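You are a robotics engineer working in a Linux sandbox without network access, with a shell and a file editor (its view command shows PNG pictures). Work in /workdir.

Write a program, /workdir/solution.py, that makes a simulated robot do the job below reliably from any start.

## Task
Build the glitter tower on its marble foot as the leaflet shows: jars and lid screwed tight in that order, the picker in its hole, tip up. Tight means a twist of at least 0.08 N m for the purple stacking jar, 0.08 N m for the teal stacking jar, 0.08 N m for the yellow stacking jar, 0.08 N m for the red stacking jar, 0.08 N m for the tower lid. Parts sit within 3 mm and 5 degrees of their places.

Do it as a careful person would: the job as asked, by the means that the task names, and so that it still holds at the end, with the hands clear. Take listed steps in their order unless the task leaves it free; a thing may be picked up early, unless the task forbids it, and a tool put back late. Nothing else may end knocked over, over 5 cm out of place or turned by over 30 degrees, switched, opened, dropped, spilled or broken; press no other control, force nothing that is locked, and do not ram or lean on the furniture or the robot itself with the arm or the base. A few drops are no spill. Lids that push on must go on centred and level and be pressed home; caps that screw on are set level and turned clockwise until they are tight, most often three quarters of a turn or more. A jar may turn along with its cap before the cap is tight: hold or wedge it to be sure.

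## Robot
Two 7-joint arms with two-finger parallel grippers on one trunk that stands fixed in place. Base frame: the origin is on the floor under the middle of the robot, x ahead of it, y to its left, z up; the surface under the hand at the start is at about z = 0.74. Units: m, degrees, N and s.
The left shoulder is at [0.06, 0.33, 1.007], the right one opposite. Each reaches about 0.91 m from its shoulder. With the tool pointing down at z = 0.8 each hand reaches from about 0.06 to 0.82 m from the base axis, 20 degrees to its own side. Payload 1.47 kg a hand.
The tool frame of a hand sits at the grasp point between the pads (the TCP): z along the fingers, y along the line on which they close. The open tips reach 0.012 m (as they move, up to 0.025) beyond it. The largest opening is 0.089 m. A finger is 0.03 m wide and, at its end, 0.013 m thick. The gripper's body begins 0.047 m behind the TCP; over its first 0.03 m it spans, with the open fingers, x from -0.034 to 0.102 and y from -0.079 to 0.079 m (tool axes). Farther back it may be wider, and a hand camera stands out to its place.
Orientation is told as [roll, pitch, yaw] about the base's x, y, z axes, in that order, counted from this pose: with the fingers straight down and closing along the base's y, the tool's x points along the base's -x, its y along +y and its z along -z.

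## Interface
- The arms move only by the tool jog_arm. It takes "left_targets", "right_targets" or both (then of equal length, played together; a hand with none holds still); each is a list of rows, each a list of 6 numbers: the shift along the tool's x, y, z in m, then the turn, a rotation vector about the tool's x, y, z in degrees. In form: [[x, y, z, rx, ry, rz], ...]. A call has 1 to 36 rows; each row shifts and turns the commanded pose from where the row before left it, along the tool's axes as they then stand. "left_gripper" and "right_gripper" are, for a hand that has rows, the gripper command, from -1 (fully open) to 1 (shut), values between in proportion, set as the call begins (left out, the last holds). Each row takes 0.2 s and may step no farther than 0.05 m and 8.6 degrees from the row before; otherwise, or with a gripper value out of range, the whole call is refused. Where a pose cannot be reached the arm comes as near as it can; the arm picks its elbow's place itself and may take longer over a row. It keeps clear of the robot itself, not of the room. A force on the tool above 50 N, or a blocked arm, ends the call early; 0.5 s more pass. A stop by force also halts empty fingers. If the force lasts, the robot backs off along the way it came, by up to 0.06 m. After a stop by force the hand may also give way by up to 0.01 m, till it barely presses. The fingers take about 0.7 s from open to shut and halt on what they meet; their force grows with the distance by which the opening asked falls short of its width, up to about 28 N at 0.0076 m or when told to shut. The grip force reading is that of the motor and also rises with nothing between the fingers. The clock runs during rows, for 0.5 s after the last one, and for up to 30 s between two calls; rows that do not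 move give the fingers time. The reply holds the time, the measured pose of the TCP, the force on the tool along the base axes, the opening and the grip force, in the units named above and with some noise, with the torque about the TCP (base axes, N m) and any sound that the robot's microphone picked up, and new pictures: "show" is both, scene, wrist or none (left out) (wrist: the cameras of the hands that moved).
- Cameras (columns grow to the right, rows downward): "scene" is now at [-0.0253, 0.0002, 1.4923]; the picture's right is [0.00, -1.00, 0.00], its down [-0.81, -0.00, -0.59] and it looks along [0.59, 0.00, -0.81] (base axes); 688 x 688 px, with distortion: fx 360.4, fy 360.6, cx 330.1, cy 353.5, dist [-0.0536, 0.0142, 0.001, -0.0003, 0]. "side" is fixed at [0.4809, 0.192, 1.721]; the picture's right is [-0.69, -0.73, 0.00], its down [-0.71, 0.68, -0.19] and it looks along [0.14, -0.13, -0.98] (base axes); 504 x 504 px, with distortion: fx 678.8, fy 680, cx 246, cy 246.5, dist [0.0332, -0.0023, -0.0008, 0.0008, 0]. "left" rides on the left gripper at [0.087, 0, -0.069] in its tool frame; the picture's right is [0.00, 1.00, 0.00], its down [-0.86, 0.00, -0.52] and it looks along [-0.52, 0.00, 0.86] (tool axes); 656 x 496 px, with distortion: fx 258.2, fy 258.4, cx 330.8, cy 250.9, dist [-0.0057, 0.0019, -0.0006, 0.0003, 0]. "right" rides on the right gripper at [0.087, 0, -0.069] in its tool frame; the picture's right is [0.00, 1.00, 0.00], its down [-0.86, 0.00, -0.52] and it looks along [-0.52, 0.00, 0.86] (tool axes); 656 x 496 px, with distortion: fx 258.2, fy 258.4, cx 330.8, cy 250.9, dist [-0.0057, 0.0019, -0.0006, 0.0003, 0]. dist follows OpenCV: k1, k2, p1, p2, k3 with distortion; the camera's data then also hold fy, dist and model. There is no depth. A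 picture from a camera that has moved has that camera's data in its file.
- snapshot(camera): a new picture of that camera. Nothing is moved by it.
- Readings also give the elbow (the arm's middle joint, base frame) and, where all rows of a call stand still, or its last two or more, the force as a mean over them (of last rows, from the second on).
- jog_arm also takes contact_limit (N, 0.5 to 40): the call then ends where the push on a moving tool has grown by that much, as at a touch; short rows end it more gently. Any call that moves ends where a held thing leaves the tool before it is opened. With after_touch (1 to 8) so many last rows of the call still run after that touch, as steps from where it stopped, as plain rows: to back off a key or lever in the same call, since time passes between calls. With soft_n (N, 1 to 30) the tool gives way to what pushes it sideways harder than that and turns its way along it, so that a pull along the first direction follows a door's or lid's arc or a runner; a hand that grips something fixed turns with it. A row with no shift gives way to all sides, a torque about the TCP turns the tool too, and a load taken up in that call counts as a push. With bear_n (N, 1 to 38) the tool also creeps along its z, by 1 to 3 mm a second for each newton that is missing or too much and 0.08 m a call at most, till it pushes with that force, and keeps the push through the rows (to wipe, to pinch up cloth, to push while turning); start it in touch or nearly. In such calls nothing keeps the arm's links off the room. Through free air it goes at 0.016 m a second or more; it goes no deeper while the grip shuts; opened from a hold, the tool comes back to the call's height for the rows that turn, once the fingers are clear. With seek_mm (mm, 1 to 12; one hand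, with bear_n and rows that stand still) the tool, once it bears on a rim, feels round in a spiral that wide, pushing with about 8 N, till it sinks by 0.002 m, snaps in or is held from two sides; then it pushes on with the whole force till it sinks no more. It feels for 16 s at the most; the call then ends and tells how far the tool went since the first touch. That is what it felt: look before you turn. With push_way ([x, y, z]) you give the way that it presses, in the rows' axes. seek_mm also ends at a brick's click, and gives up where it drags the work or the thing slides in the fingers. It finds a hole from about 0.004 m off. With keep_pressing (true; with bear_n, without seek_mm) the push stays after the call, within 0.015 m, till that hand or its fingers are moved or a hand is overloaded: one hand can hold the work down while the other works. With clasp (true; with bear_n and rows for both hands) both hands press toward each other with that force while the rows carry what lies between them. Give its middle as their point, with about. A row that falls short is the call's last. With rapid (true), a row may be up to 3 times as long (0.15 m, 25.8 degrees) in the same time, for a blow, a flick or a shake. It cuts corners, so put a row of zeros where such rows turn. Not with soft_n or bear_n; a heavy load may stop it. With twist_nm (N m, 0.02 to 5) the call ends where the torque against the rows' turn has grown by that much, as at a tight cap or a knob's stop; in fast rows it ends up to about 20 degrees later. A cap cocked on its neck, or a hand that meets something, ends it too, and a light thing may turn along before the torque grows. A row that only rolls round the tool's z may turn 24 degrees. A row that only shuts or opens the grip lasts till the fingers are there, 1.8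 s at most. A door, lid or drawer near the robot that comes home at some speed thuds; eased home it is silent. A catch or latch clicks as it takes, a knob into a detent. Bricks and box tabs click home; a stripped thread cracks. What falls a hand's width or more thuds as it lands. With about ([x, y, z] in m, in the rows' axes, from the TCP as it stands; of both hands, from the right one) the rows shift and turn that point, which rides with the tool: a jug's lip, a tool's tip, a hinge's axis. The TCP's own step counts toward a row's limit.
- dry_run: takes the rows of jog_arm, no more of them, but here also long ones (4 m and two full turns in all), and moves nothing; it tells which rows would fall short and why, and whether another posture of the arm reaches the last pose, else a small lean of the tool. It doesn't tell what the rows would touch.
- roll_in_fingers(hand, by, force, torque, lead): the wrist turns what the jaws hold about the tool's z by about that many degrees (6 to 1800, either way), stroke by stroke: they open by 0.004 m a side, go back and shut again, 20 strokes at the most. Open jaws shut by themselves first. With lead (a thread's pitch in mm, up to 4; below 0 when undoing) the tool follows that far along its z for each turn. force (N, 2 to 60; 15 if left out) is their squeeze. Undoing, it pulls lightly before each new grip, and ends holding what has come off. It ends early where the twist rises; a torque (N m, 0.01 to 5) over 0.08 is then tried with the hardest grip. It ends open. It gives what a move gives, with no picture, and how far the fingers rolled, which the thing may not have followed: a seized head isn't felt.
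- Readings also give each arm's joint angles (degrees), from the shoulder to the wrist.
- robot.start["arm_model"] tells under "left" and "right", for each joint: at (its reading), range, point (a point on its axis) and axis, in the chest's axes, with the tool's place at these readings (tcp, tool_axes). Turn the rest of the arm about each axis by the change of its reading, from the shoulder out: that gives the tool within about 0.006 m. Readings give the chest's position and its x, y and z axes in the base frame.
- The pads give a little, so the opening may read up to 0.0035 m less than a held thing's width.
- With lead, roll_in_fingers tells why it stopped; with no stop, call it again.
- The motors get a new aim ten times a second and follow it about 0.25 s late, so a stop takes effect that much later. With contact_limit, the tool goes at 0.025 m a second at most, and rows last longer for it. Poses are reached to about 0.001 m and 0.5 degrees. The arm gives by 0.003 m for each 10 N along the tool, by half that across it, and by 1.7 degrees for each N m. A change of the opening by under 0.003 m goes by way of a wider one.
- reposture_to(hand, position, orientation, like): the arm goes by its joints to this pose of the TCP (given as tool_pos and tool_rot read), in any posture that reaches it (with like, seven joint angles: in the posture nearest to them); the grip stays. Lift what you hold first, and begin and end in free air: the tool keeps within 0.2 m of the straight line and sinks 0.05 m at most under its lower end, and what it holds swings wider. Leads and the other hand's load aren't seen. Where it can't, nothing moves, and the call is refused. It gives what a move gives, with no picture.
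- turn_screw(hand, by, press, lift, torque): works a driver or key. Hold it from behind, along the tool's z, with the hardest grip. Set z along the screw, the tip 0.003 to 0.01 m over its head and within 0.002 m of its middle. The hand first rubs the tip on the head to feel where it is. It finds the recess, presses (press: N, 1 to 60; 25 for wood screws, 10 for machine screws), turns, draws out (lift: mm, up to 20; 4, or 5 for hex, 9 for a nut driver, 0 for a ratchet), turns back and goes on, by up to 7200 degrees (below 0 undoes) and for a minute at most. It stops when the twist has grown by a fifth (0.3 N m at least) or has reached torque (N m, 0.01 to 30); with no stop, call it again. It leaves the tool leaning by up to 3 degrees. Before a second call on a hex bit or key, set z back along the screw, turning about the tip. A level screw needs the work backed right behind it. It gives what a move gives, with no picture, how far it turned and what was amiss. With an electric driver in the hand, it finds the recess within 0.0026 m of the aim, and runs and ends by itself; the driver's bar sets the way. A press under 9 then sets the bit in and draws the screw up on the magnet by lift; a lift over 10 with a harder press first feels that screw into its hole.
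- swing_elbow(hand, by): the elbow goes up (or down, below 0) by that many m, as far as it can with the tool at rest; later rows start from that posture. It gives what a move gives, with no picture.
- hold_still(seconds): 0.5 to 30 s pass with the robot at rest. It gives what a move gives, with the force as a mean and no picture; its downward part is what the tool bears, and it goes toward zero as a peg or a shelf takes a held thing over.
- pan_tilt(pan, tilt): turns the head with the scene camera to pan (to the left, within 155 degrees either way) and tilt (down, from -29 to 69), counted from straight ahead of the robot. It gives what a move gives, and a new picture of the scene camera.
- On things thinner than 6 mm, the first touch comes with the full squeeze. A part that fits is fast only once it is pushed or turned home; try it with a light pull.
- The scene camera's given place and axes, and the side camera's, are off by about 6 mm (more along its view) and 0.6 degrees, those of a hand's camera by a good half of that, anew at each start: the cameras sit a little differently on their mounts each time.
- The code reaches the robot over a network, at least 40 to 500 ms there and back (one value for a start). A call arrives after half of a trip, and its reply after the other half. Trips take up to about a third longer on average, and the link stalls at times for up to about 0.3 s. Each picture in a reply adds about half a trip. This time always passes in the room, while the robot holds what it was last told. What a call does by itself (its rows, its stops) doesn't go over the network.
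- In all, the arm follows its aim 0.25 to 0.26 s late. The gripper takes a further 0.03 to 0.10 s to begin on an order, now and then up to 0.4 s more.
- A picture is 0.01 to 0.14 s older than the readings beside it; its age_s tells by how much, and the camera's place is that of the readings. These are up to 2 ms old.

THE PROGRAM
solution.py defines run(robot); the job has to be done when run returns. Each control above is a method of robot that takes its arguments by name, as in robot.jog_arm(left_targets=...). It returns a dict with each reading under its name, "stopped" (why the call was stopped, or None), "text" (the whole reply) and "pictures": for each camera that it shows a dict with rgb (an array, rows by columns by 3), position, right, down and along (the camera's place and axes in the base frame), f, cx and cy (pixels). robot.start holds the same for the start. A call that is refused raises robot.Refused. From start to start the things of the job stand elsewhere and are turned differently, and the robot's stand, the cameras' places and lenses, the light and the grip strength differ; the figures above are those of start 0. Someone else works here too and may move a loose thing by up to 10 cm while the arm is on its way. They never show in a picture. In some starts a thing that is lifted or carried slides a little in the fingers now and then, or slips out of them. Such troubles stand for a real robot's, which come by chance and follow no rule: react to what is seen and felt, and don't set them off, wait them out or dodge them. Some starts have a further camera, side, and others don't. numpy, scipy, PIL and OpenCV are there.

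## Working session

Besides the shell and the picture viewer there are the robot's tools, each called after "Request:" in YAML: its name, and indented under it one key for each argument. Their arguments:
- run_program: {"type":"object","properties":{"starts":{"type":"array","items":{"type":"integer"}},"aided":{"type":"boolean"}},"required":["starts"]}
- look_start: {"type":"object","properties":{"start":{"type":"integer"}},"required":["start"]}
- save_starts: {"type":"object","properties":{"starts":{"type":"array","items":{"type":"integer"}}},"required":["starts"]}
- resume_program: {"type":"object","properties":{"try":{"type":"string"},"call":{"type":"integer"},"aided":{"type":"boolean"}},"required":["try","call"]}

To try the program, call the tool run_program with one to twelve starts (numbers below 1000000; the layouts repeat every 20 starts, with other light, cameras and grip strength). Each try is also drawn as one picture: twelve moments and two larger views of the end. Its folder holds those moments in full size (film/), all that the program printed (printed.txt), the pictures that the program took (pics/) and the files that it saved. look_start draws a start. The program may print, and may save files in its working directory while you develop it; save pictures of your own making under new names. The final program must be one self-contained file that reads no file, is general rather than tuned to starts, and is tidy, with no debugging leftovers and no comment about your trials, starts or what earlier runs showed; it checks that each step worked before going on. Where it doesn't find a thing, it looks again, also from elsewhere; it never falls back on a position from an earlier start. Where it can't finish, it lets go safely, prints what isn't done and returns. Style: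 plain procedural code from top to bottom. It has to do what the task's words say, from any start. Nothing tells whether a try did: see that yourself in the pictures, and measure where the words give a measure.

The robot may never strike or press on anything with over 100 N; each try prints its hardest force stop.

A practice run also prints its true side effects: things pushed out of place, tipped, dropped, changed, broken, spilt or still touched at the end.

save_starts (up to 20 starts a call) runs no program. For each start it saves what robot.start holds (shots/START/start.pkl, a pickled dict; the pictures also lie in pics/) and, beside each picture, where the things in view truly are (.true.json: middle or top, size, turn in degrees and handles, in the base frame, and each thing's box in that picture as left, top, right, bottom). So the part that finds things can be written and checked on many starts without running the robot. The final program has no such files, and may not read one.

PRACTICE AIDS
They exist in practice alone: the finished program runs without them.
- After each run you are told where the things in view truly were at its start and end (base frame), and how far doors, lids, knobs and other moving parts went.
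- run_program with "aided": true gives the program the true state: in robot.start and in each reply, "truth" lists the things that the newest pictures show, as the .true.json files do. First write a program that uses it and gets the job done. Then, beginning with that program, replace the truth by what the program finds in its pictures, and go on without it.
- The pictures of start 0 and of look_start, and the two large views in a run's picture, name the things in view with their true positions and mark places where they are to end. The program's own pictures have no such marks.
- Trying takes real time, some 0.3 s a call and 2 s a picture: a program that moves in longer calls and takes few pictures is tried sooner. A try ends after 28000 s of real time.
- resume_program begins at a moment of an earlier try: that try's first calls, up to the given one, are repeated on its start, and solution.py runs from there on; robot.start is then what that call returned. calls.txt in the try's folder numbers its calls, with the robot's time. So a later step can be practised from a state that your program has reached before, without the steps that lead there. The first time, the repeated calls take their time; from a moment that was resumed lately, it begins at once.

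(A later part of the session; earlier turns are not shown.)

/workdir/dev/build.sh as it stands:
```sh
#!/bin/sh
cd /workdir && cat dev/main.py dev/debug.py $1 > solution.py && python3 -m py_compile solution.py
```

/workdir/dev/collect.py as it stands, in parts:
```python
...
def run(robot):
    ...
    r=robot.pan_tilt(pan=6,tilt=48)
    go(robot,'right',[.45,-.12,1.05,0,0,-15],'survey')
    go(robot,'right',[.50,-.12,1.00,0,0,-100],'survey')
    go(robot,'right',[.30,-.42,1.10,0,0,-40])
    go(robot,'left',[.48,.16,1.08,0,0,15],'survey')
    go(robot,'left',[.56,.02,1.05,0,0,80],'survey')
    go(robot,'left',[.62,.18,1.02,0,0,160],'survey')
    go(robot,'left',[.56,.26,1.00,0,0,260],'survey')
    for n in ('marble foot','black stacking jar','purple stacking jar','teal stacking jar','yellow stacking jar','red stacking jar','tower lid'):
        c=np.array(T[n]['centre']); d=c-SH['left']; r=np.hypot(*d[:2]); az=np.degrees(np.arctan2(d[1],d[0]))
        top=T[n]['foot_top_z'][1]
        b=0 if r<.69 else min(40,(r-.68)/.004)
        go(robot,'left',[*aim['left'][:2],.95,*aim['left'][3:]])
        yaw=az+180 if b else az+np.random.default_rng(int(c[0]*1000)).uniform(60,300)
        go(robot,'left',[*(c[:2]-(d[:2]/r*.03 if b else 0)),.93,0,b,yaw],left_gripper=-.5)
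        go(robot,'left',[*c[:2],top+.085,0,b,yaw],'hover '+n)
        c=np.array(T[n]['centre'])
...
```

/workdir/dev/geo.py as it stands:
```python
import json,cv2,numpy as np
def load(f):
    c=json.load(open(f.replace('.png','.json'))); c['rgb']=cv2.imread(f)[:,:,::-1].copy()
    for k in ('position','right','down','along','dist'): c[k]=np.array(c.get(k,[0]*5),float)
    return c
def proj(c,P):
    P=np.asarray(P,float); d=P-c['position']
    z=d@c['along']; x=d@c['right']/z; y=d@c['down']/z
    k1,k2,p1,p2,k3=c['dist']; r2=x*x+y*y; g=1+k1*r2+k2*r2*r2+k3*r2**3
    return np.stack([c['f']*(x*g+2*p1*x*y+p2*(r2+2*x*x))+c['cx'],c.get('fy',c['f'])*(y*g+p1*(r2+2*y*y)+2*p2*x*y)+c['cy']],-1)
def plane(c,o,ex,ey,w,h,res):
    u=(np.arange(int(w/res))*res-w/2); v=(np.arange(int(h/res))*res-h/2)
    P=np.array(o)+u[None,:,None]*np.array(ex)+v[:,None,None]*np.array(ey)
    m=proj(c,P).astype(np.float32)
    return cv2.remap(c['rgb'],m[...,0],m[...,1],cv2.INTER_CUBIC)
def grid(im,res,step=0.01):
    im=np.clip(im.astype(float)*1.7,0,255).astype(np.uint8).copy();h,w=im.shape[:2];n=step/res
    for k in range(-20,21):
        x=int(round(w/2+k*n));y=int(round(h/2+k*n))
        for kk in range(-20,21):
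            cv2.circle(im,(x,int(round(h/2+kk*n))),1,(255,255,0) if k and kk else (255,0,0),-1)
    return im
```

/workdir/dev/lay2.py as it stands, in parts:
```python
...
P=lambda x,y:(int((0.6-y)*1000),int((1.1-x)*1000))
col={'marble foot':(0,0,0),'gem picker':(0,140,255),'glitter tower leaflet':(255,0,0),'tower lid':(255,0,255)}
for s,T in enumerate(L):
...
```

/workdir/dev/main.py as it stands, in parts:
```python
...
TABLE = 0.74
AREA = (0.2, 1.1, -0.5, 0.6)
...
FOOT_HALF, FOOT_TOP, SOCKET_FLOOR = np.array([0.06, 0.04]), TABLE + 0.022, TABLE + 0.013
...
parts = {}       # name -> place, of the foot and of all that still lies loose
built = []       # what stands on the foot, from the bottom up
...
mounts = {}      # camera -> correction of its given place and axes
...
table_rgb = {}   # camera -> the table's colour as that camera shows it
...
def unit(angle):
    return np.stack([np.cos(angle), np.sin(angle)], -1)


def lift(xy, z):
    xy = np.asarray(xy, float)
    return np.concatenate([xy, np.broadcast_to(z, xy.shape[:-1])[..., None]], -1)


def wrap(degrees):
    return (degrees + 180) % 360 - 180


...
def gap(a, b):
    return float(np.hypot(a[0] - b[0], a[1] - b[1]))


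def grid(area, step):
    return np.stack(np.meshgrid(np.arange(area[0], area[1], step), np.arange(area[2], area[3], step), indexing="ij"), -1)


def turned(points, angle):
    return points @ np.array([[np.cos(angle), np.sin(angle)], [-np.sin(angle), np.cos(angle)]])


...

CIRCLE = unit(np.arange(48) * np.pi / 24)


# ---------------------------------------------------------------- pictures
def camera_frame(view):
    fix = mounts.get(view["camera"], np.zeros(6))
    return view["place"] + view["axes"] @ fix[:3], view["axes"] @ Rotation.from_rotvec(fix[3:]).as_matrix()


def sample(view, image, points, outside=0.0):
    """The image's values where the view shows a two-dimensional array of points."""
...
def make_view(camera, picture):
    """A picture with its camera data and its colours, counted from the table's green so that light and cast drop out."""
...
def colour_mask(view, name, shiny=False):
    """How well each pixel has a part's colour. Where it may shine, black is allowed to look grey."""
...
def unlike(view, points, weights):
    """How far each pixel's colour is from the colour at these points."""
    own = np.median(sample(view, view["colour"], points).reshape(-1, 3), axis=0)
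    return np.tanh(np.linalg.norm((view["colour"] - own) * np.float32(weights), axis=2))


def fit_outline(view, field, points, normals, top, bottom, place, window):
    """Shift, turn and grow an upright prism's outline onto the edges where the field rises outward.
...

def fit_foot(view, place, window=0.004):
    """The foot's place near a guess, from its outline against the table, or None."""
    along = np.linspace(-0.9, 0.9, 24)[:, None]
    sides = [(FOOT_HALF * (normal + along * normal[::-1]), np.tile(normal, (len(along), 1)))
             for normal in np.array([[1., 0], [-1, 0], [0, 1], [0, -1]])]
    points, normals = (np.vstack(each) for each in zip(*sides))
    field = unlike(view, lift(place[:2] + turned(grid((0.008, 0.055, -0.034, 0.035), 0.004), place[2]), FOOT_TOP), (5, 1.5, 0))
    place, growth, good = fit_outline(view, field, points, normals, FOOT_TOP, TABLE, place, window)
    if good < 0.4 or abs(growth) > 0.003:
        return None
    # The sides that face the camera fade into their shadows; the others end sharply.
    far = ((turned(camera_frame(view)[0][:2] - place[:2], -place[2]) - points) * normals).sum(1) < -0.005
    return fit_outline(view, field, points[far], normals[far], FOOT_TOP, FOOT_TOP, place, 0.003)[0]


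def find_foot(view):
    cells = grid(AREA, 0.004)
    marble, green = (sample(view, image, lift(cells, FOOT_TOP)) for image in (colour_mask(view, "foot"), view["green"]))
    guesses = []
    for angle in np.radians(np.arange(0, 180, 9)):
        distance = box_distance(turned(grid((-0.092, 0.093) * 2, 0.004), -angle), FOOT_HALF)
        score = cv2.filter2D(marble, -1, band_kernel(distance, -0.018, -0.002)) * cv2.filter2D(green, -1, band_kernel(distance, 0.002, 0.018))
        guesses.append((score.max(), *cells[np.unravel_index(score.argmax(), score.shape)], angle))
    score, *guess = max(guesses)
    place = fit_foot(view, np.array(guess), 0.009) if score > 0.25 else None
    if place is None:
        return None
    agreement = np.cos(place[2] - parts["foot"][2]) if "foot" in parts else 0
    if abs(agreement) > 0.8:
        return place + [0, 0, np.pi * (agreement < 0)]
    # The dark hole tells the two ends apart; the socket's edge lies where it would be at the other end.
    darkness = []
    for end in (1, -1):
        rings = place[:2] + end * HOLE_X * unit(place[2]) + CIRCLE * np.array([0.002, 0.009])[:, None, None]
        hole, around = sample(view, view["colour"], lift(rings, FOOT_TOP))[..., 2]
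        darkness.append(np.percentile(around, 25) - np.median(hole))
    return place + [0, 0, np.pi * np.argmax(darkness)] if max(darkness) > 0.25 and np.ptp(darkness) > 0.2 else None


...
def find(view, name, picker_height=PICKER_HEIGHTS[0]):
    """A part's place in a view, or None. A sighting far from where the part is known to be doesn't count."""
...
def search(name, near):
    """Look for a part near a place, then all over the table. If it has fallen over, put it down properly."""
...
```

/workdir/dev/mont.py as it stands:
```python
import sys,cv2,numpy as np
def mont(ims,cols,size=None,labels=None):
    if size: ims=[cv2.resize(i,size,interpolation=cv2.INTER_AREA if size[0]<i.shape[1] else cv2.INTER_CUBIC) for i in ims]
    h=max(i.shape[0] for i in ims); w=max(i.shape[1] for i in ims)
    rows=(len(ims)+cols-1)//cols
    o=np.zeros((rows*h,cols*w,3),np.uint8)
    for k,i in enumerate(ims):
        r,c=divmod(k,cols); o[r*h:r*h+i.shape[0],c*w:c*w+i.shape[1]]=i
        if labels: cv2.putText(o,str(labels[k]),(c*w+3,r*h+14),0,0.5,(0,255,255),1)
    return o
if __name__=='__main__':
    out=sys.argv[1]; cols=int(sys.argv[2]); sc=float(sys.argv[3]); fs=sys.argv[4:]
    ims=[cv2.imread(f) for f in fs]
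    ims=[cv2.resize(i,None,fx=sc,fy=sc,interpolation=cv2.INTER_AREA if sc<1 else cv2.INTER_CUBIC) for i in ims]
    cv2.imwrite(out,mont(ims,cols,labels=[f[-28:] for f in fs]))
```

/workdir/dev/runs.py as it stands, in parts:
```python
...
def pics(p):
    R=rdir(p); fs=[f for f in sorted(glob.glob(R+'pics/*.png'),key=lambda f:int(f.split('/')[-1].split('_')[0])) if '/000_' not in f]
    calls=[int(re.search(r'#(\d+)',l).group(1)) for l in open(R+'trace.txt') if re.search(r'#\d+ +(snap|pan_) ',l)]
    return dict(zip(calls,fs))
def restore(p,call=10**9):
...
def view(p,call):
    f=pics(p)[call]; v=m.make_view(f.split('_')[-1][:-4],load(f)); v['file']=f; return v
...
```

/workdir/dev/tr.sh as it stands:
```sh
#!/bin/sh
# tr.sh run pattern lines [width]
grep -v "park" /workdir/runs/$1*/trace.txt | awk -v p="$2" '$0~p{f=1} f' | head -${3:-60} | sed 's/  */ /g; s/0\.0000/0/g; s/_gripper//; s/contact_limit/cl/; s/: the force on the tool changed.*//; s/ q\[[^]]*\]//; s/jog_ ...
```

View /workdir/runs/031_start53/film.png

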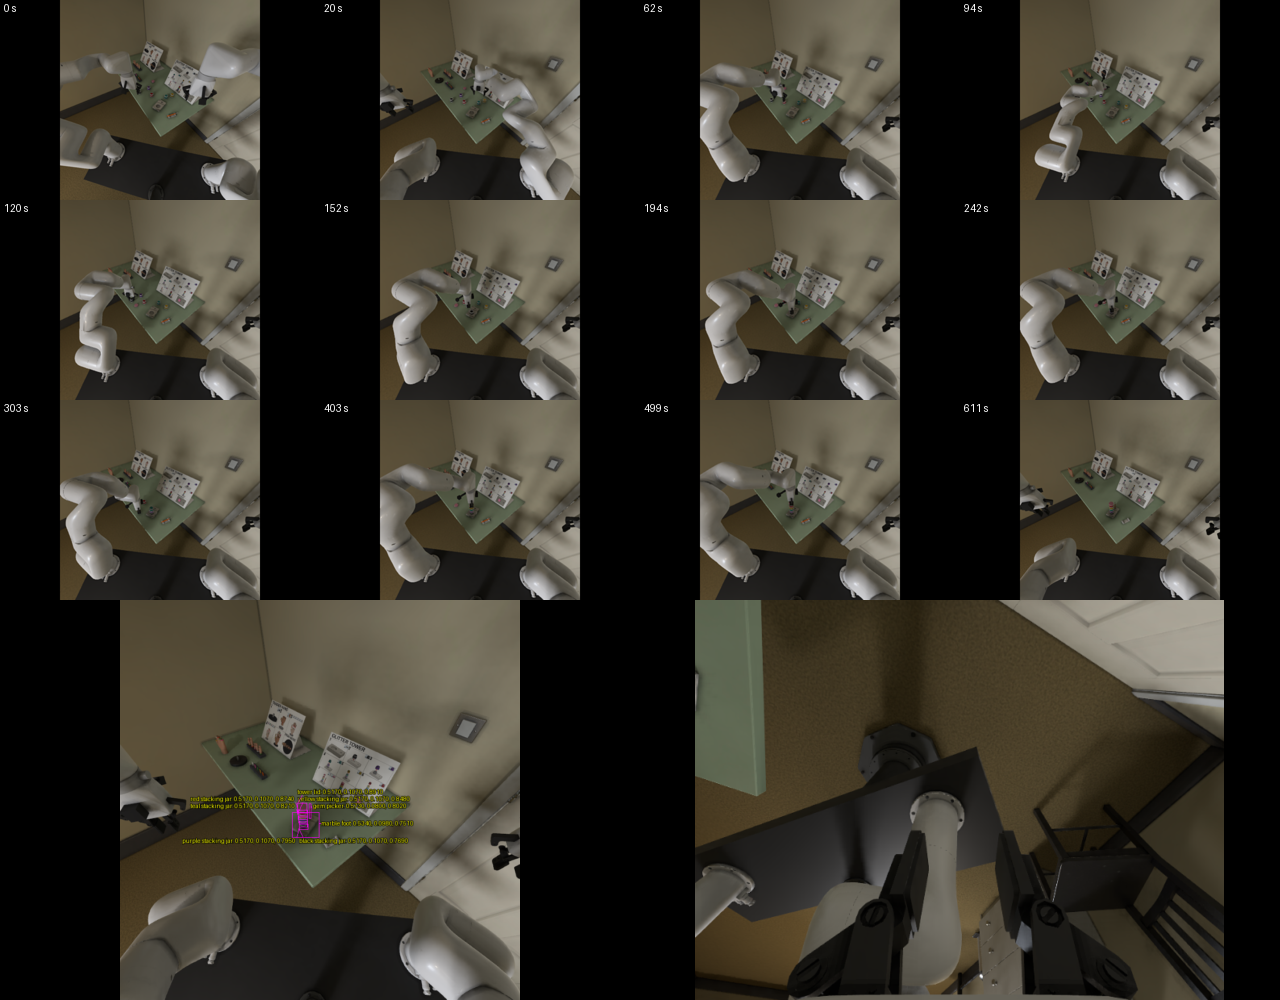

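```bash
cd /workdir; for r in 59 60; do echo == $r; sed -n '/> add_level black/,/> add_level purple/p' runs/031_start$r/trace.txt | grep "> set_on\|< set_on\|= \|> search\|< search\|!!\|> feel\|> take" | sed 's/ T\[[^]]*\]//; s/ q\[[^]]*\]//' | cut -c1-190 | head -32; done; sh dev/tr.sh 031_start61 "> screw_down lid" 40 200 | sed 's/^[^:]*txt://' | cut -c1-150 | tail -30
```

```text
== 59
 100.2 #44   = grasp_pose left black (0) 0 -> ([0.4565 0.0225 0.7750 0.0000 0.0000 137],0.0525)
 100.2 #44   > take left black [0.4565 0.0225 0.7750 0.0000 0.0000 137]
 106.6 #48     = observe 
 106.6 #48     > search black [0.4565 0.0225 0.7750 0.0000 0.0000 137]
 123.1 #58       = fit_round {..} black [0.4480 0.0960] 0.7400 -> [0.4487 0.0963 -0.0000]
 123.1 #58       = fit_round {..} black [0.4480 0.0960] 0.7400 -> [0.4485 0.0957 -0.0000]
 123.1 #58       = fit_round {..} black [0.4480 0.0960] 0.7400 -> [0.4491 0.0959 -0.0000]
 123.1 #58       = observe black[0.4491 0.0959 -0.0000] foot[0.5172 0.1938 6] lid[0.6678 0.1039 0.0000] picker[0.5070 -0.0686 -0.5281 0.7585] purple[0.7013 0.1912 0.0000] red[0.6186 0.0555 -
 123.1 #58     < search None
 123.1 #58   = grasp_pose left black (0) 0 -> ([0.4491 0.0959 0.7750 0.0000 0.0000 144],0.0293)
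 123.1 #58   > take left black [0.4491 0.0959 0.7750 0.0000 0.0000 144]
 130.0 #62     = observe black[0.4490 0.0960 0.0000]
 133.1 #64     = fit_round {..} black [0.4490 0.0960 0.7750 0.0000 0.0000 144] 0.7400 -> [0.4491 0.0957 -0.0000]
 138.3 #66   > set_on black [0.0013 0.0000 0.0348]
 143.3 #71     = has_slid {..} {..} -> False
 143.3 #71     = fit_foot {..} [0.5280 0.1880 3] 0.0090 -> [0.5310 0.1867 3]
 143.3 #71     = find_axis {..} -> True
 145.6 #73     = has_slid {..} {..} -> False
 145.6 #73     = fit_foot {..} [0.5200 0.1920 3] 0.0090 -> [0.5165 0.1945 3]
 145.6 #73     = find_axis {..} -> True
 147.8 #75     = has_slid {..} {..} -> False
 147.8 #75     = fit_foot {..} [0.5280 0.1880 3] 0.0090 -> [0.5310 0.1867 3]
 147.8 #75     = find_axis {..} -> True
 150.3 #77     = has_slid {..} {..} -> False
 150.3 #77     = fit_foot {..} [0.5200 0.1920 3] 0.0090 -> [0.5175 0.1941 3]
 150.3 #77     = find_axis {..} -> True
 152.6 #79     = has_slid {..} {..} -> False
 152.6 #79     = fit_foot {..} [0.5280 0.1880 3] 0.0090 -> [0.5307 0.1868 3]
 152.6 #79     = find_axis {..} -> True
 152.6 #79   < set_on False
 152.6 #79       = free_pose left 0 left 0.0700 -> [0.4500 0.1050 0.7670 0.0000 0.0000 155]
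 158.5 #82       jog_ l n22 [0.45,0.1059,0.7749] r[-0.3,0.0,155.2] F[-0.4,-0.4,0.8] w0.0399 g20.0 {'contact_limit': 3} !! stopped in row 12 (left hand): the force on the tool changed by as m
== 60
 123.4 #58   = grasp_pose left black (0) 0 -> ([0.6811 0.1013 0.7750 0.0000 0.0000 155],0.0235)
 123.4 #58   > take left black [0.6811 0.1013 0.7750 0.0000 0.0000 155]
 129.1 #62     = observe black[0.6799 0.1060 0.0000] foot[0.6114 0.0223 0.3017] lid[0.7150 0.2753 -0.0000] teal[0.4598 -0.0440 0.0000] yellow[0.6722 0.1939 0.0000]
 129.1 #62   = grasp_pose left black (0) 0 -> ([0.6799 0.1060 0.7750 0.0000 0.0000 225],0.0251)
 129.1 #62   > take left black [0.6799 0.1060 0.7750 0.0000 0.0000 225]
 136.2 #67     = observe black[0.6794 0.1061 -0.0000] purple[0.5749 0.2100 -0.0000] yellow[0.6719 0.1941 -0.0000]
 139.1 #69     = fit_round {..} black [0.6794 0.1061 0.7750 0.0000 0.0000 225] 0.7400 -> [0.6795 0.1063 -0.0000]
 144.3 #71   > set_on black [0.0004 0.0000 0.0355]
 151.7 #76     = has_slid {..} {..} -> False
 151.7 #76     = fit_foot {..} [0.5880 0.0320 1.8850] 0.0090 -> [0.5871 0.0350 1.8681]
 151.7 #76     = find_axis {..} -> False
 151.7 #76   < set_on False
 151.7 #76       = free_pose left 0 left 0.0700 -> [0.4700 0.0850 0.7670 0.0000 0.0000 174]
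 158.1 #79       jog_ l n22 [0.4709,0.0852,0.7755] r[-0.1,0.0,174.0] F[-0.6,-0.1,0.8] w0.0393 g24.1 {'contact_limit': 3} !! stopped in row 13 (left hand): the force on the tool changed by as
 164.7 #81   > search foot [0.6114 0.0223 0.3017]
 179.5 #91     = fit_foot {..} [0.5880 0.0360 1.8850] 0.0090 -> [0.5869 0.0349 1.8735]
 179.5 #91     = fit_foot {..} [0.5880 0.0360 1.8850] 0.0090 -> [0.5856 0.0353 1.8801]
 179.5 #91     = fit_foot {..} [0.5840 0.0360 1.8850] 0.0090 -> [0.5872 0.0370 1.8820]
 179.5 #91     = observe black[0.4706 0.0856 -0.0000] foot[0.5872 0.0370 1.8820] lid[0.7179 0.2802 -0.0000] picker[0.5279 -0.0616 -0.9930 0.7585] purple[0.5740 0.2123 0.0000] red[0.4096 0.01
 179.5 #91   < search None
 179.5 #91   = grasp_pose left black (0) 0 -> ([0.4706 0.0856 0.7750 0.0000 0.0000 144],0.0201)
 179.5 #91   > take left black [0.4706 0.0856 0.7750 0.0000 0.0000 144]
 189.2 #95     = observe black[0.4708 0.0851 -0.0000] purple[0.5740 0.2093 0.0000] red[0.4093 0.0176 0.0000] teal[0.4636 -0.0427 -0.0000]
 192.0 #97     = fit_round {..} black [0.4708 0.0851 0.7750 0.0000 0.0000 144] 0.7400 -> [0.4711 0.0849 -0.0000]
 197.7 #99   > set_on black [-0.0002 -0.0000 0.0355]
 202.9 #104     = has_slid {..} {..} -> False
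 202.9 #104     = fit_foot {..} [0.5880 0.0320 1.8850] 0.0090 -> [0.5870 0.0348 1.8723]
 202.9 #104     = find_axis {..} -> True
 206.6 #106     = has_slid {..} {..} -> False
 206.6 #106     = fit_foot {..} [0.5870 0.0348 1.8723] -> [0.5882 0.0348 1.8715]
 206.6 #106     > feel_in [0.5930 0.0156 0.8025 0.0000 0.0000 150] 0.0017 0.7825 6 <function set_on.<locals>.<lambda> at 0x7ffa681019e0>
 208.3 #108       jog_ l n17 [0.5936,0.0154,0.7948] r[-0.1,-0.2,149.6] F[-0.2,0.5,0.0] w0.0397 g23.9 {'contact_limit': 6} !! stopped in row 11 (left hand): the force on the tool changed by a
 547.4 #267 l n1 [0.6528,0.2863,0.9111] r[-0.3,-0.2,-54.3] F[-0.3,-0.3,0.3] w0.0576 g0.0 
 548.5 #268 l n3 [0.6527,0.2861,0.9113] r[-0.3,-0.2,-54.3] F[-0.1,-0.4,-0.4] w0.0396 g20.1 {'left': 1.0}
 550.6 #268 > press 17
 550.6 #269 l n5 [0.6545,0.2859,0.911] r[-0.1,-0.5,-54.3] F[-0.2,0.0,8.5] w0.0396 g20.0 
 552.5 #270 l n5 [0.654,0.2865,0.9109] r[0.2,-0.7,-54.3] F[0.0,0.1,11.6] w0.0396 g19.5 
 554.4 #271 l n5 [0.6539,0.2863,0.9109] r[0.3,-0.7,-54.3] F[-1.0,0.7,12.3] w0.0396 g19.5 
 556.3 #272 l n5 [0.6528,0.2859,0.9097] r[0.4,-0.8,-54.3] F[0.9,1.2,13.4] w0.0396 g19.6 
 558.2 #273 l n5 [0.6527,0.2859,0.9093] r[0.4,-0.7,-54.3] F[0.7,1.4,13.8] w0.0396 g19.7 
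 560.1 #274 l n5 [0.653,0.2862,0.908] r[0.4,-0.6,-54.1] F[0.8,-1.2,13.6] w0.0396 g19.1 
 562.1 #274 < press None
 562.1 #275 l n21 [0.6531,0.2864,0.9081] r[0.2,-0.3,-84.2] F[-0.2,0.0,0.9] w0.0396 g19.0 {'twist_nm': 0.11} !! stopped in row 5 (left hand): the torqu
 564.2 #276 l n4 [0.6531,0.2863,0.9081] r[0.3,-0.3,-84.2] F[-0.7,-0.3,0.2] w0.0396 g18.9 {'bear_n': 1}
 565.9 #277 l n3 [0.6531,0.2863,0.9081] r[0.3,-0.3,-84.2] F[-0.7,0.4,0.3] w0.0585 g0.0 {'left': -0.3}
 567.6 #278 l n2 [0.6523,0.2864,0.9072] r[0.2,-0.4,-54.4] F[-0.4,-0.6,0.5] w0.0585 g0.1 
 569.0 #279 l n1 [0.6526,0.2867,0.9109] r[-0.2,-0.2,-54.5] F[-0.3,0.6,0.4] w0.0585 g0.1 
 570.2 #280 l n3 [0.6525,0.2866,0.9109] r[-0.2,-0.2,-54.5] F[0.1,-0.3,0.0] w0.0399 g19.6 {'left': 1.0}
 571.9 #280 > press 14
 571.9 #281 l n5 [0.6531,0.2862,0.9107] r[-0.1,-0.2,-54.5] F[-1.4,0.5,7.5] w0.0399 g20.0 
 573.9 #282 l n5 [0.6534,0.2862,0.9108] r[-0.1,-0.3,-54.6] F[-1.2,0.7,9.8] w0.0399 g19.7 
 575.8 #283 l n5 [0.653,0.2862,0.9108] r[0.1,-0.4,-54.6] F[-1.1,0.1,9.9] w0.0399 g19.9 
 577.7 #284 l n5 [0.653,0.2863,0.9107] r[0.1,-0.4,-54.6] F[-2.5,0.6,11.0] w0.0399 g20.2 
 579.7 #285 l n5 [0.6537,0.2867,0.9104] r[0.4,-0.4,-54.6] F[-0.3,-0.3,14.3] w0.0399 g19.9 
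 581.6 #285 < press None
 581.6 #286 l n21 [0.6535,0.2869,0.9107] r[0.3,-0.3,-83.6] F[-0.3,0.1,1.5] w0.0399 g19.6 {'twist_nm': 0.11} !! stopped in row 5 (left hand): the torqu
 583.7 #286 < screw_down None
 583.7 #287 l n4 [0.6536,0.287,0.9107] r[0.3,-0.3,-83.6] F[-1.1,-0.3,1.2] w0.0399 g20.0 {'bear_n': 1}
 585.4 #288 l n3 [0.6536,0.2871,0.9107] r[0.3,-0.3,-83.6] F[-0.3,0.3,0.5] w0.0576 g0.1 {'left': -0.3}
 587.3 #288 > check_top
 587.3 #289 l n2 [0.6533,0.2863,0.9671] r[0.1,0.1,-83.6] F[-0.3,0.7,-0.4] w0.0576 g0.1 
 588.8 #290 snap {'camera': 'left'}
```

```bash
cd /workdir; cat > dev/t35.py <<'EOF'
from runs import *
ims=[]
for r,c,fits in (('031_start59',71,[[0.5310,0.1867,-0.506],[0.517,0.194,-0.506]]),('031_start59',73,[[0.5165,0.1945,-0.506]]),('031_start60',62,[[0.6114,0.0223,0.3017],[0.586,0.036,1.87]]),('031_start60',76,[[0.5871,0.0350,1.8681]])):
    restore(r,c); v=view(r,c); im=np.clip(cv2.imread(v['file'])*1.3,0,255).astype(np.uint8)
    for f,col in zip(fits,((0,0,255),(0,255,0))):
        P=m.lift(np.array(f[:2])+m.turned(np.array([[1,1],[1,-1],[-1,-1],[-1,1]])*m.FOOT_HALF,f[2]),m.FOOT_TOP)
        pl,ax=m.camera_frame(v); l=(P-pl)@ax; q=np.stack([v['f']*l[:,0]/l[:,2]+v['cx'],v['fy']*l[:,1]/l[:,2]+v['cy']],1)
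        cv2.polylines(im,[q.astype(np.int32)],True,col,1)
    ims.append(im)
cv2.imwrite('/workdir/v/a.png',np.vstack([np.hstack(ims[:2]),np.hstack(ims[2:])]))
EOF
cd dev; python3 t35.py
```

```text
(no output)
```

View /workdir/v/a.png

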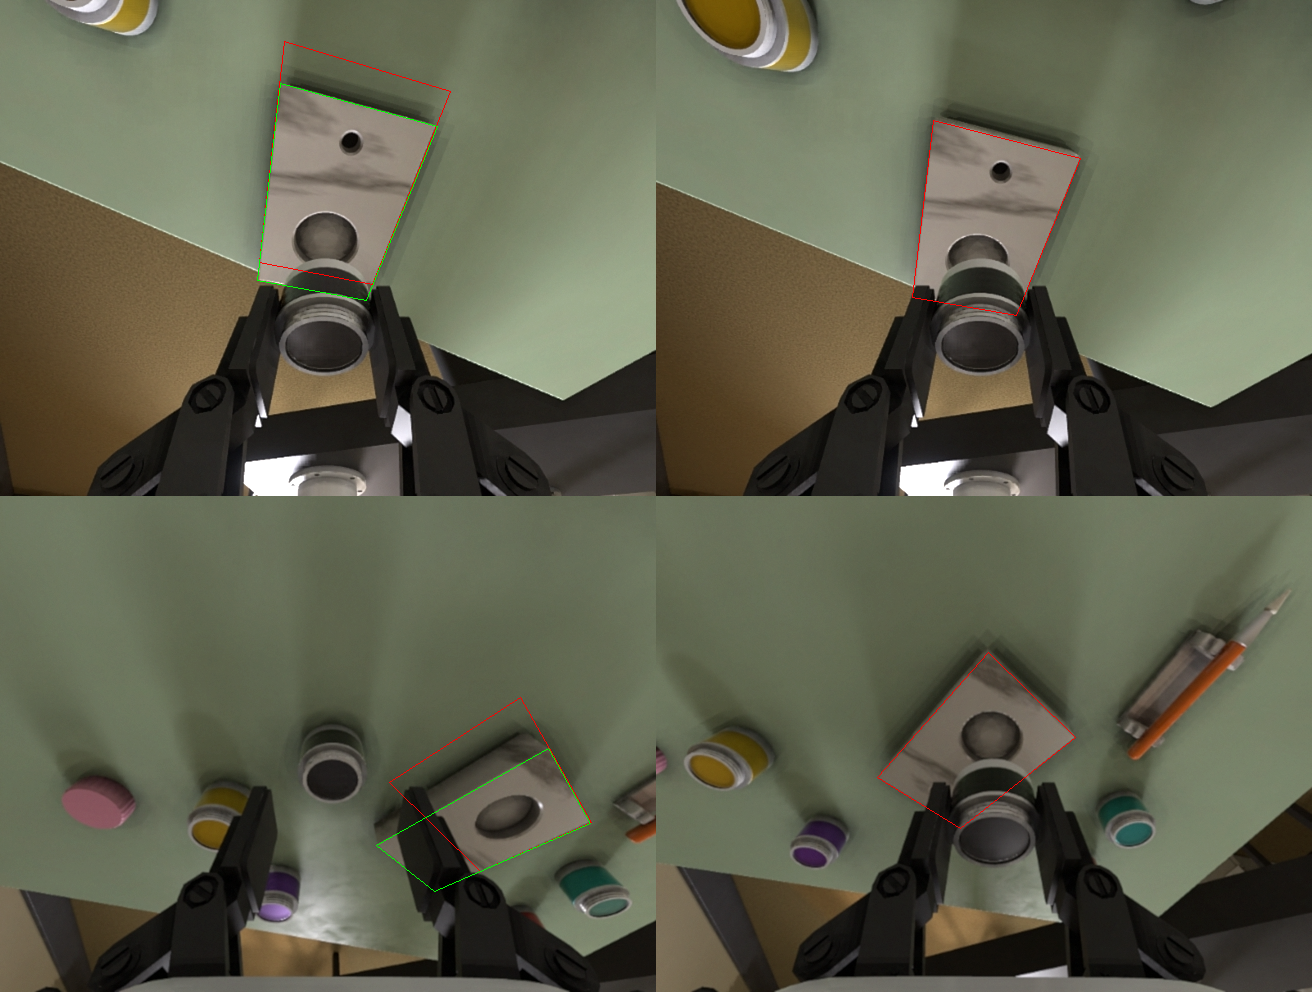

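```bash
cd /workdir/dev; cat > t36.py <<'EOF'
from runs import *
import os
L=pickle.load(open('layouts.pkl','rb')); out=[]
for R in sorted(glob.glob('/workdir/runs/029_*')+glob.glob('/workdir/runs/031_*')):
    r=R.split('/')[-1]; s=int(r.split('start')[1]); t=L[s%20]['marble foot']; true=np.array([*t['centre'][:2],np.radians(t['yaw'])])
    tr=open(R+'/trace.txt').read(); last=int(re.search(r'#(\d+) > add_level purple',tr).group(1))
    restore(r,last); ref=m.parts['foot'].copy()
    if m.gap(ref,true)>0.004: continue
    onc=int(re.findall(r'#(\d+) +> feel_in',tr)[0])
    for c in pics(r):
        if c>onc: break
        v=view(r,c)
        out.append((r,c,true,{k:(x.astype(np.float16) if isinstance(x,np.ndarray) and x.size>100 else x) for k,x in v.items() if k in('camera','place','axes','f','fy','cx','cy','dist','file')},dict(m.mounts),dict(m.table_rgb)))
pickle.dump(out,open('foot_set.pkl','wb')); print(len(out))
EOF
python3 t36.py; cat > t37.py <<'EOF'
from runs import *
S=pickle.load(open('foot_set.pkl','rb')); rows=[]
along = np.linspace(-0.9, 0.9, 24)[:, None]
sides = [(m.FOOT_HALF * (normal + along * normal[::-1]), np.tile(normal, (len(along), 1))) for normal in np.array([[1., 0], [-1, 0], [0, 1], [0, -1]])]
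points, normals = (np.vstack(each) for each in zip(*sides))
k=int(sys.argv[1])
for r,c,true,v,mo,tb in S[k::2]:
    m.mounts.clear(); m.mounts.update(mo); m.table_rgb.clear(); m.table_rgb.update(tb); m.parts.clear(); m.built.clear()
    v=m.make_view(v['camera'],load(v['file']))
    m.parts['foot']=true+[0.001,-0.001,0.01]
    p=m.find_foot(v)
    if p is None: rows.append((r,c,np.nan,np.nan,np.nan)); continue
    g=m.sample(v,v['green'],m.lift(p[:2]+m.turned(points-0.004*normals,p[2])[None],m.FOOT_TOP)).mean()
    rows.append((r,c,1000*m.gap(p,true),abs(m.wrap(np.degrees(p[2]-true[2]))),g))
pickle.dump(rows,open('/tmp/f%d.pkl'%k,'wb'))
EOF
cat > t38.py <<'EOF'
import pickle,numpy as np
rows=pickle.load(open('/tmp/f0.pkl','rb'))+pickle.load(open('/tmp/f1.pkl','rb'))
A=np.array([r[2:] for r in rows]); ok=~np.isnan(A[:,0]); bad=ok&((A[:,0]>4)|(A[:,1]>4))
print(len(A),'found',ok.sum(),'bad',bad.sum()); print('good: err pct',np.percentile(A[ok&~bad,0],[50,90,99]).round(2),'green pct',np.percentile(A[ok&~bad,2],[50,90,97,99,100]).round(3))
for r,b in zip(rows,bad):
    if b: print(r[0],r[1],np.round(r[2:],3))
EOF
time (python3 t37.py 0 & python3 t37.py 1; wait); python3 t38.py
```

```text
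443
443 found 217 bad 16
good: err pct [1.17 2.29 3.18] green pct [0.    0.04  0.064 0.087 0.145]
029_start40 63 [28.279 90.182  0.305]
029_start42 42 [2.79283e+02 3.47170e+01 3.00000e-03]
029_start43 6 [14.706  0.122  0.036]
029_start50 41 [2.71404e+02 1.46060e+01 1.60000e-02]
031_start57 12 [24.051  1.497  0.166]
031_start59 52 [11.53   0.781  0.033]
031_start59 71 [15.793  0.277  0.328]
031_start59 75 [15.794  0.229  0.332]
031_start59 79 [15.483  0.22   0.329]
031_start60 62 [28.847 89.712  0.326]
031_start63 6 [18.835  0.336  0.166]
029_start50 37 [2.71113e+02 1.21240e+01 1.10000e-02]
029_start50 43 [2.70102e+02 1.55430e+01 1.30000e-02]
031_start55 29 [10.264  0.19   0.038]
031_start57 15 [23.127  0.527  0.1  ]
031_start59 107 [16.261  0.264  0.34 ]
real	2m19.379s
user	4m20.894s
sys	0m8.174s
```

```bash
cd /workdir/dev; cat > t39.py <<'EOF'
from runs import *
S={(s[0],s[1]):s for s in pickle.load(open('foot_set.pkl','rb'))}; ims=[]
for a in sys.argv[1:]:
    r,c=a.split(':'); r,c,true,v,mo,tb=S[(r,int(c))]
    m.mounts.clear(); m.mounts.update(mo); m.table_rgb.clear(); m.table_rgb.update(tb); m.parts.clear(); f=v['file']
    v=m.make_view(v['camera'],load(f)); m.parts['foot']=true+[0.001,-0.001,0.01]; p=m.find_foot(v)
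    im=np.clip(cv2.imread(f)*1.3,0,255).astype(np.uint8)
    for f,col in zip((p,true),((0,0,255),(0,255,0))):
        if f is None: continue
        P=m.lift(np.array(f[:2])+m.turned(np.array([[1,1],[1,-1],[-1,-1],[-1,1]])*m.FOOT_HALF,f[2]),m.FOOT_TOP)
        pl,ax=m.camera_frame(v); l=(P-pl)@ax; q=np.stack([v['f']*l[:,0]/l[:,2]+v['cx'],v['fy']*l[:,1]/l[:,2]+v['cy']],1)
        cv2.polylines(im,[q.astype(np.int32)],True,col,1)
    ims.append(cv2.resize(im,(520,393),interpolation=cv2.INTER_AREA))
while len(ims)%3: ims.append(ims[0]*0)
cv2.imwrite('/workdir/v/a.png',np.vstack([np.hstack(ims[i:i+3]) for i in range(0,len(ims),3)]))
EOF
python3 t39.py 029_start42:42 029_start50:41 029_start43:6 031_start59:52 031_start55:29 031_start57:12
```

```text
(no output)
```

View /workdir/v/a.png

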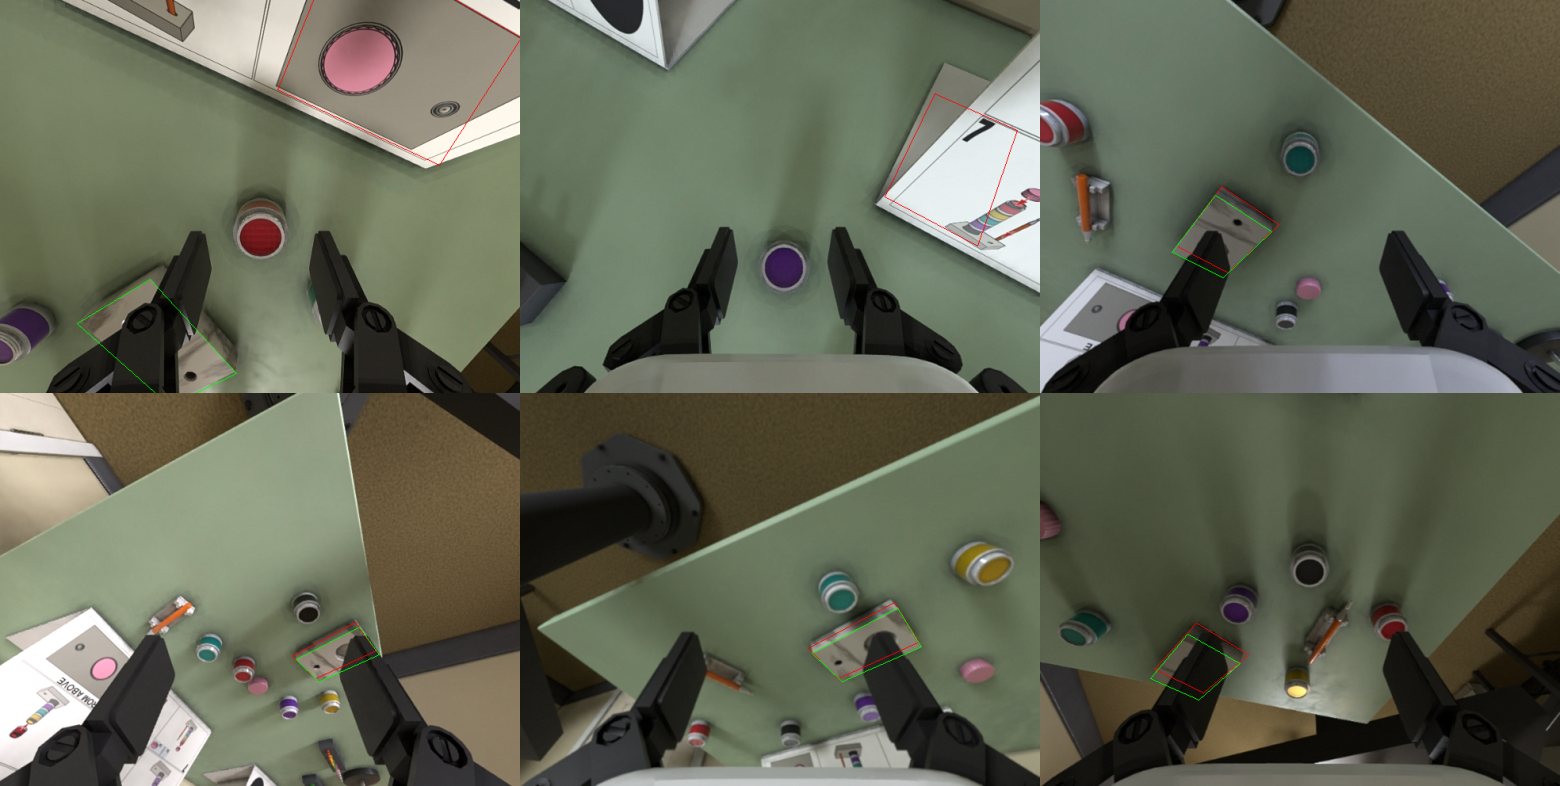

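```bash
cd /workdir; python3 - <<'EOF'
p='dev/main.py'; s=open(p).read()
def rep(a,b,n=1):
    global s
    assert s.count(a)==n, (s.count(a), a)
    s=s.replace(a,b)
rep('''    marble, green = (sample(view, image, lift(cells, FOOT_TOP)) for image in (colour_mask(view, "foot"), view["green"]))
''','''    green = np.maximum(*(sample(view, view["green"], lift(cells, z)) for z in (TABLE, FOOT_TOP)))
    marble = sample(view, colour_mask(view, "foot"), lift(cells, FOOT_TOP)) * (1 - green)
''')
rep('''    if good < 0.4 or abs(growth) > 0.003:
        return None
''','''    inside = lift(place[:2] + turned(points - 0.004 * normals, place[2])[None], FOOT_TOP)
    if good < 0.4 or abs(growth) > 0.003 or sample(view, view["green"], inside).mean() > 0.16:
        return None
''')
open(p,'w').write(s)
EOF
cd dev; (python3 t37.py 0 & python3 t37.py 1; wait); python3 t38.py
```

```text
443 found 244 bad 9
good: err pct [1.17 2.2  3.24] green pct [0.    0.043 0.079 0.092 0.115]
029_start50 41 [2.71339e+02 1.45140e+01 1.50000e-02]
031_start57 6 [4.14468e+02 2.18700e+01 1.90000e-02]
031_start59 10 [5.02229e+02 4.52900e+00 3.00000e-03]
031_start60 7 [527.09   21.564   0.   ]
029_start50 9 [375.708   6.346   0.   ]
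029_start50 37 [2.71837e+02 1.64470e+01 9.00000e-03]
029_start50 43 [2.69085e+02 1.69830e+01 1.50000e-02]
031_start52 9 [527.829  28.595   0.   ]
031_start56 30 [3.1345e+02 2.5708e+01 1.6000e-02]
```

```bash
cd /workdir/dev; sed -i "s|    g=m.sample(v,v\['green'\].*|    g=np.minimum(*(m.sample(v,m.colour_mask(v,'foot'),m.lift(p[:2]+m.turned(points+0.01*normals,p[2])[None],z)) for z in (m.TABLE,m.FOOT_TOP))).mean()|" t37.py; (python3 t37.py 0 & python3 t37.py 1; wait); python3 t38.py
```

```text
443 found 244 bad 9
good: err pct [1.17 2.2  3.24] green pct [0.    0.064 0.11  0.134 0.139]
029_start50 41 [271.339  14.514   0.446]
031_start57 6 [4.14468e+02 2.18700e+01 3.72000e-01]
031_start59 10 [5.02229e+02 4.52900e+00 4.49000e-01]
031_start60 7 [527.09   21.564   0.653]
029_start50 9 [375.708   6.346   0.491]
029_start50 37 [271.837  16.447   0.385]
029_start50 43 [269.085  16.983   0.418]
031_start52 9 [5.27829e+02 2.85950e+01 4.88000e-01]
031_start56 30 [313.45   25.708   0.345]
```

```bash
cd /workdir; python3 - <<'EOF'
p='dev/main.py'; s=open(p).read()
def rep(a,b,n=1):
    global s
    assert s.count(a)==n, (s.count(a), a)
    s=s.replace(a,b)
rep('''CIRCLE = unit(np.arange(48) * np.pi / 24)
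''','''CIRCLE = unit(np.arange(48) * np.pi / 24)
FOOT_NORMALS = np.repeat([[1.0, 0], [-1, 0], [0, 1], [0, -1]], 24, axis=0)
FOOT_EDGE = FOOT_HALF * (FOOT_NORMALS + np.tile(np.linspace(-0.9, 0.9, 24), 4)[:, None] * FOOT_NORMALS[:, ::-1])


def foot_outline(place, growth, z):
    return lift(place[:2] + turned(FOOT_EDGE + growth * FOOT_NORMALS, place[2])[None], z)
''')
a=s.index('def fit_foot('); b=s.index('    guesses = []\n    for angle in np.radians')
s=s[:a]+'''def fit_foot(view, place, window=0.004):
    """The foot's place near a guess, from its outline against the table, or None."""
    field = unlike(view, lift(place[:2] + turned(grid((0.008, 0.055, -0.034, 0.035), 0.004), place[2]), FOOT_TOP), (5, 1.5, 0))
    place, growth, good = fit_outline(view, field, FOOT_EDGE, FOOT_NORMALS, FOOT_TOP, TABLE, place, window)
    if good < 0.4 or abs(growth) > 0.003 or sample(view, view["green"], foot_outline(place, -0.004, FOOT_TOP)).mean() > 0.16:
        return None
    # The sides that face the camera fade into their shadows; the others end sharply.
    far = ((turned(camera_frame(view)[0][:2] - place[:2], -place[2]) - FOOT_EDGE) * FOOT_NORMALS).sum(1) < -0.005
    return fit_outline(view, field, FOOT_EDGE[far], FOOT_NORMALS[far], FOOT_TOP, FOOT_TOP, place, 0.003)[0]


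def find_foot(view):
    cells, mask = grid(AREA, 0.004), colour_mask(view, "foot")
    green = np.maximum(*(sample(view, view["green"], lift(cells, z)) for z in (TABLE, FOOT_TOP)))
    marble = sample(view, mask, lift(cells, FOOT_TOP)) * (1 - green)
'''+s[b:]
rep('''    place = fit_foot(view, np.array(guess), 0.009) if score > 0.25 else None
    if place is None:
        return None
''','''    place = fit_foot(view, np.array(guess), 0.009) if score > 0.25 else None
    # On the leaflet's paper the pale colour goes on beyond the outline.
    if place is None or np.minimum(*(sample(view, mask, foot_outline(place, 0.01, z)) for z in (TABLE, FOOT_TOP))).mean() > 0.24:
        return None
''')
open(p,'w').write(s)
EOF
cd dev; (python3 t37.py 0 & python3 t37.py 1; wait); python3 t38.py; cd ..; sh dev/tr.sh 031_start60 "> set_on lid" 34 200 | sed 's/^[^:]*txt://' | cut -c1-200 | tail -24
```

```text
443 found 235 bad 0
good: err pct [1.17 2.2  3.24] green pct [0.    0.064 0.11  0.134 0.139]
 573.4 #299 = fit_round {..} red [0.5930 0.0153] 0.8578 0.6000 -> [0.5927 0.0156 -0]
 573.4 #299 = find_axis {..} -> True
 573.4 #300 l n8 [0.593,0.0149,0.9213] r[-0.1,0.1,-80.6] F[-0.5,0.1,-0.1] w0.0399 g23.9 {'cl': 5}
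 576.6 #301 snap {'camera': 'left'}
 576.6 #301 = has_slid {..} {..} -> False
 576.6 #301 > feel_in [0.5928 0.0153 0.9221 0 0 279] 0.0013 0.9081 3 <function set_on.<locals>.<lambda> at 0x7ffa7db03c40>
 576.6 #302 l n12 [0.5937,0.0154,0.9158] r[-0.1,0.1,-80.6] F[-0.1,0.3,0.9] w0.0399 g23.7 {'cl': 3} !! stopped in row 7 (left hand)
 579.5 #302 > thread_takes 270
 579.5 #303 l n21 [0.594,0.0147,0.9128] r[-0.2,-0.4,9.7] F[-0.8,0.3,7.2] w0.0399 g23.4 {'bear_n': 8, 'twist_nm': 0.3}
 584.6 #303 = sinks_by_thread 270 -> True
 584.6 #304 l n12 [0.5945,0.0139,0.9132] r[-0.4,0.5,144.6] F[-1.2,0.5,7.7] w0.0399 g23.6 {'bear_n': 8, 'twist_nm': 0.3}
 587.8 #304 = sinks_by_thread -135.0000 -> False
 587.8 #305 l n13 [0.5945,0.0139,0.9136] r[0.4,-0.3,-60.7] F[-1.0,-0.1,7.4] w0.0399 g23.6 {'bear_n': 8, 'twist_nm': 0.3}
 591.3 #306 l n4 [0.5937,0.0145,0.9139] r[0.3,-0.2,-60.7] F[-0.9,-0.6,2.6] w0.0399 g24.0 {'bear_n': 1}
 593.0 #306 < thread_takes False
 593.0 #307 l n1 [0.5932,0.0148,0.921] r[0.2,-0.1,-60.7] F[0.5,0.1,0.3] w0.0399 g23.6 
 594.0 #308 l n4 [0.5927,0.0162,0.9215] r[-0.2,0.0,-80.4] F[-0.8,-0.2,-0.2] w0.0399 g23.0 
 595.7 #309 l n12 [0.5932,0.0159,0.914] r[-0.1,0.0,-80.3] F[-0.2,0.3,0.7] w0.0399 g23.4 {'cl': 3} !! stopped in row 11 (left hand)
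 598.8 #309 > thread_takes 270
 598.8 #310 l n21 [0.5936,0.0152,0.9109] r[-0.1,-0.2,9.9] F[-0.9,2.2,8.1] w0.04 g23.6 {'bear_n': 8, 'twist_nm': 0.3}
 603.9 #310 = sinks_by_thread 270 -> True
 603.9 #311 l n12 [0.5945,0.0151,0.912] r[0.2,0.3,144.4] F[-0.9,1.2,8.3] w0.04 g23.2 {'bear_n': 8, 'twist_nm': 0.3}
 607.2 #311 = sinks_by_thread -135.0000 -> True
 607.2 #312 l n12 [0.594,0.0157,0.9105] r[-0.3,0.0,9.7] F[-0.5,1.0,7.5] w0.04 g23.3 {'bear_n': 8, 'twist_nm': 0.3}
```

```bash
cd /workdir/dev; cat > t40.py <<'EOF'
from runs import *
L=pickle.load(open('layouts.pkl','rb')); k=int(sys.argv[1])
N={'black':'black stacking jar','purple':'purple stacking jar','teal':'teal stacking jar','yellow':'yellow stacking jar','red':'red stacking jar','lid':'tower lid','picker':'gem picker','foot':'marble foot'}
for R in sorted(sum((glob.glob('/workdir/runs/%s_*'%p) for p in sys.argv[2:]),[]))[k::2]:
    r=R.split('/')[-1]; T=L[int(r.split('start')[1])%20]; restore(r,0); m.parts.clear(); m.built.clear()
    V=[(c,view(r,c)) for c in sorted(pics(r))[:9]]; line=r+' '; bad=[]
    for n,tn in N.items():
        t=T[tn]; true=np.array(t['centre'][:2]); cnt=0
        for c,v in V:
            p=m.find(v,n)
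            if p is None: continue
            xy=p[:2]+0.0575*m.unit(p[2]) if n=='picker' else p[:2]
            ang=abs(m.wrap(np.degrees(p[2])-t['yaw']-90*(n=='picker'))) if n in('picker','foot') else 0
            if m.gap(xy,true)>0.008 or ang>5: bad.append('%s#%d %dmm %d°'%(n,c,1000*m.gap(xy,true),ang))
            else: cnt+=1
        line+='%s%d '%(n[:2],cnt)
    print(line,bad,flush=True)
EOF
(python3 t40.py 0 029 031 > /tmp/a0 & python3 t40.py 1 029 031 > /tmp/a1; wait); cat /tmp/a0 /tmp/a1 | sort
```

```text
029_start40 bl5 pu7 te4 ye7 re4 li2 pi5 fo6  ['picker#20 585mm 75°']
029_start41 bl6 pu3 te5 ye1 re7 li7 pi7 fo5  []
029_start42 bl5 pu4 te1 ye9 re0 li4 pi4 fo5  []
029_start43 bl1 pu1 te7 ye3 re7 li4 pi8 fo5  []
029_start44 bl4 pu5 te7 ye7 re6 li3 pi5 fo3  []
029_start45 bl7 pu9 te9 ye3 re8 li3 pi7 fo2  []
029_start46 bl1 pu9 te9 ye2 re4 li2 pi7 fo6  []
029_start47 bl1 pu7 te8 ye7 re3 li4 pi4 fo5  []
029_start48 bl8 pu8 te3 ye8 re6 li7 pi3 fo7  []
029_start49 bl5 pu3 te6 ye5 re4 li5 pi4 fo5  []
029_start50 bl7 pu3 te3 ye5 re7 li5 pi6 fo4  []
029_start51 bl6 pu4 te6 ye9 re4 li2 pi9 fo7  []
031_start52 bl3 pu2 te1 ye7 re6 li1 pi6 fo6  []
031_start53 bl4 pu3 te8 ye5 re8 li3 pi4 fo7  []
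031_start54 bl4 pu6 te7 ye7 re2 li4 pi6 fo9  []
031_start55 bl5 pu4 te6 ye4 re4 li3 pi2 fo4  []
031_start56 bl9 pu8 te3 ye2 re8 li3 pi7 fo5  []
031_start57 bl5 pu6 te4 ye6 re7 li0 pi8 fo5  []
031_start58 bl4 pu7 te8 ye8 re2 li7 pi2 fo6  []
031_start59 bl4 pu5 te6 ye5 re5 li5 pi5 fo6  []
031_start60 bl5 pu7 te4 ye7 re4 li2 pi5 fo5  []
031_start61 bl6 pu3 te5 ye1 re8 li6 pi8 fo3  []
031_start62 bl3 pu7 te6 ye6 re6 li7 pi3 fo5  []
031_start63 bl1 pu1 te6 ye2 re7 li4 pi8 fo5  []
```

```bash
cd /workdir; sh dev/build.sh; cp dev/main.py dev/main_v6.py
```

```text
(no output)
```

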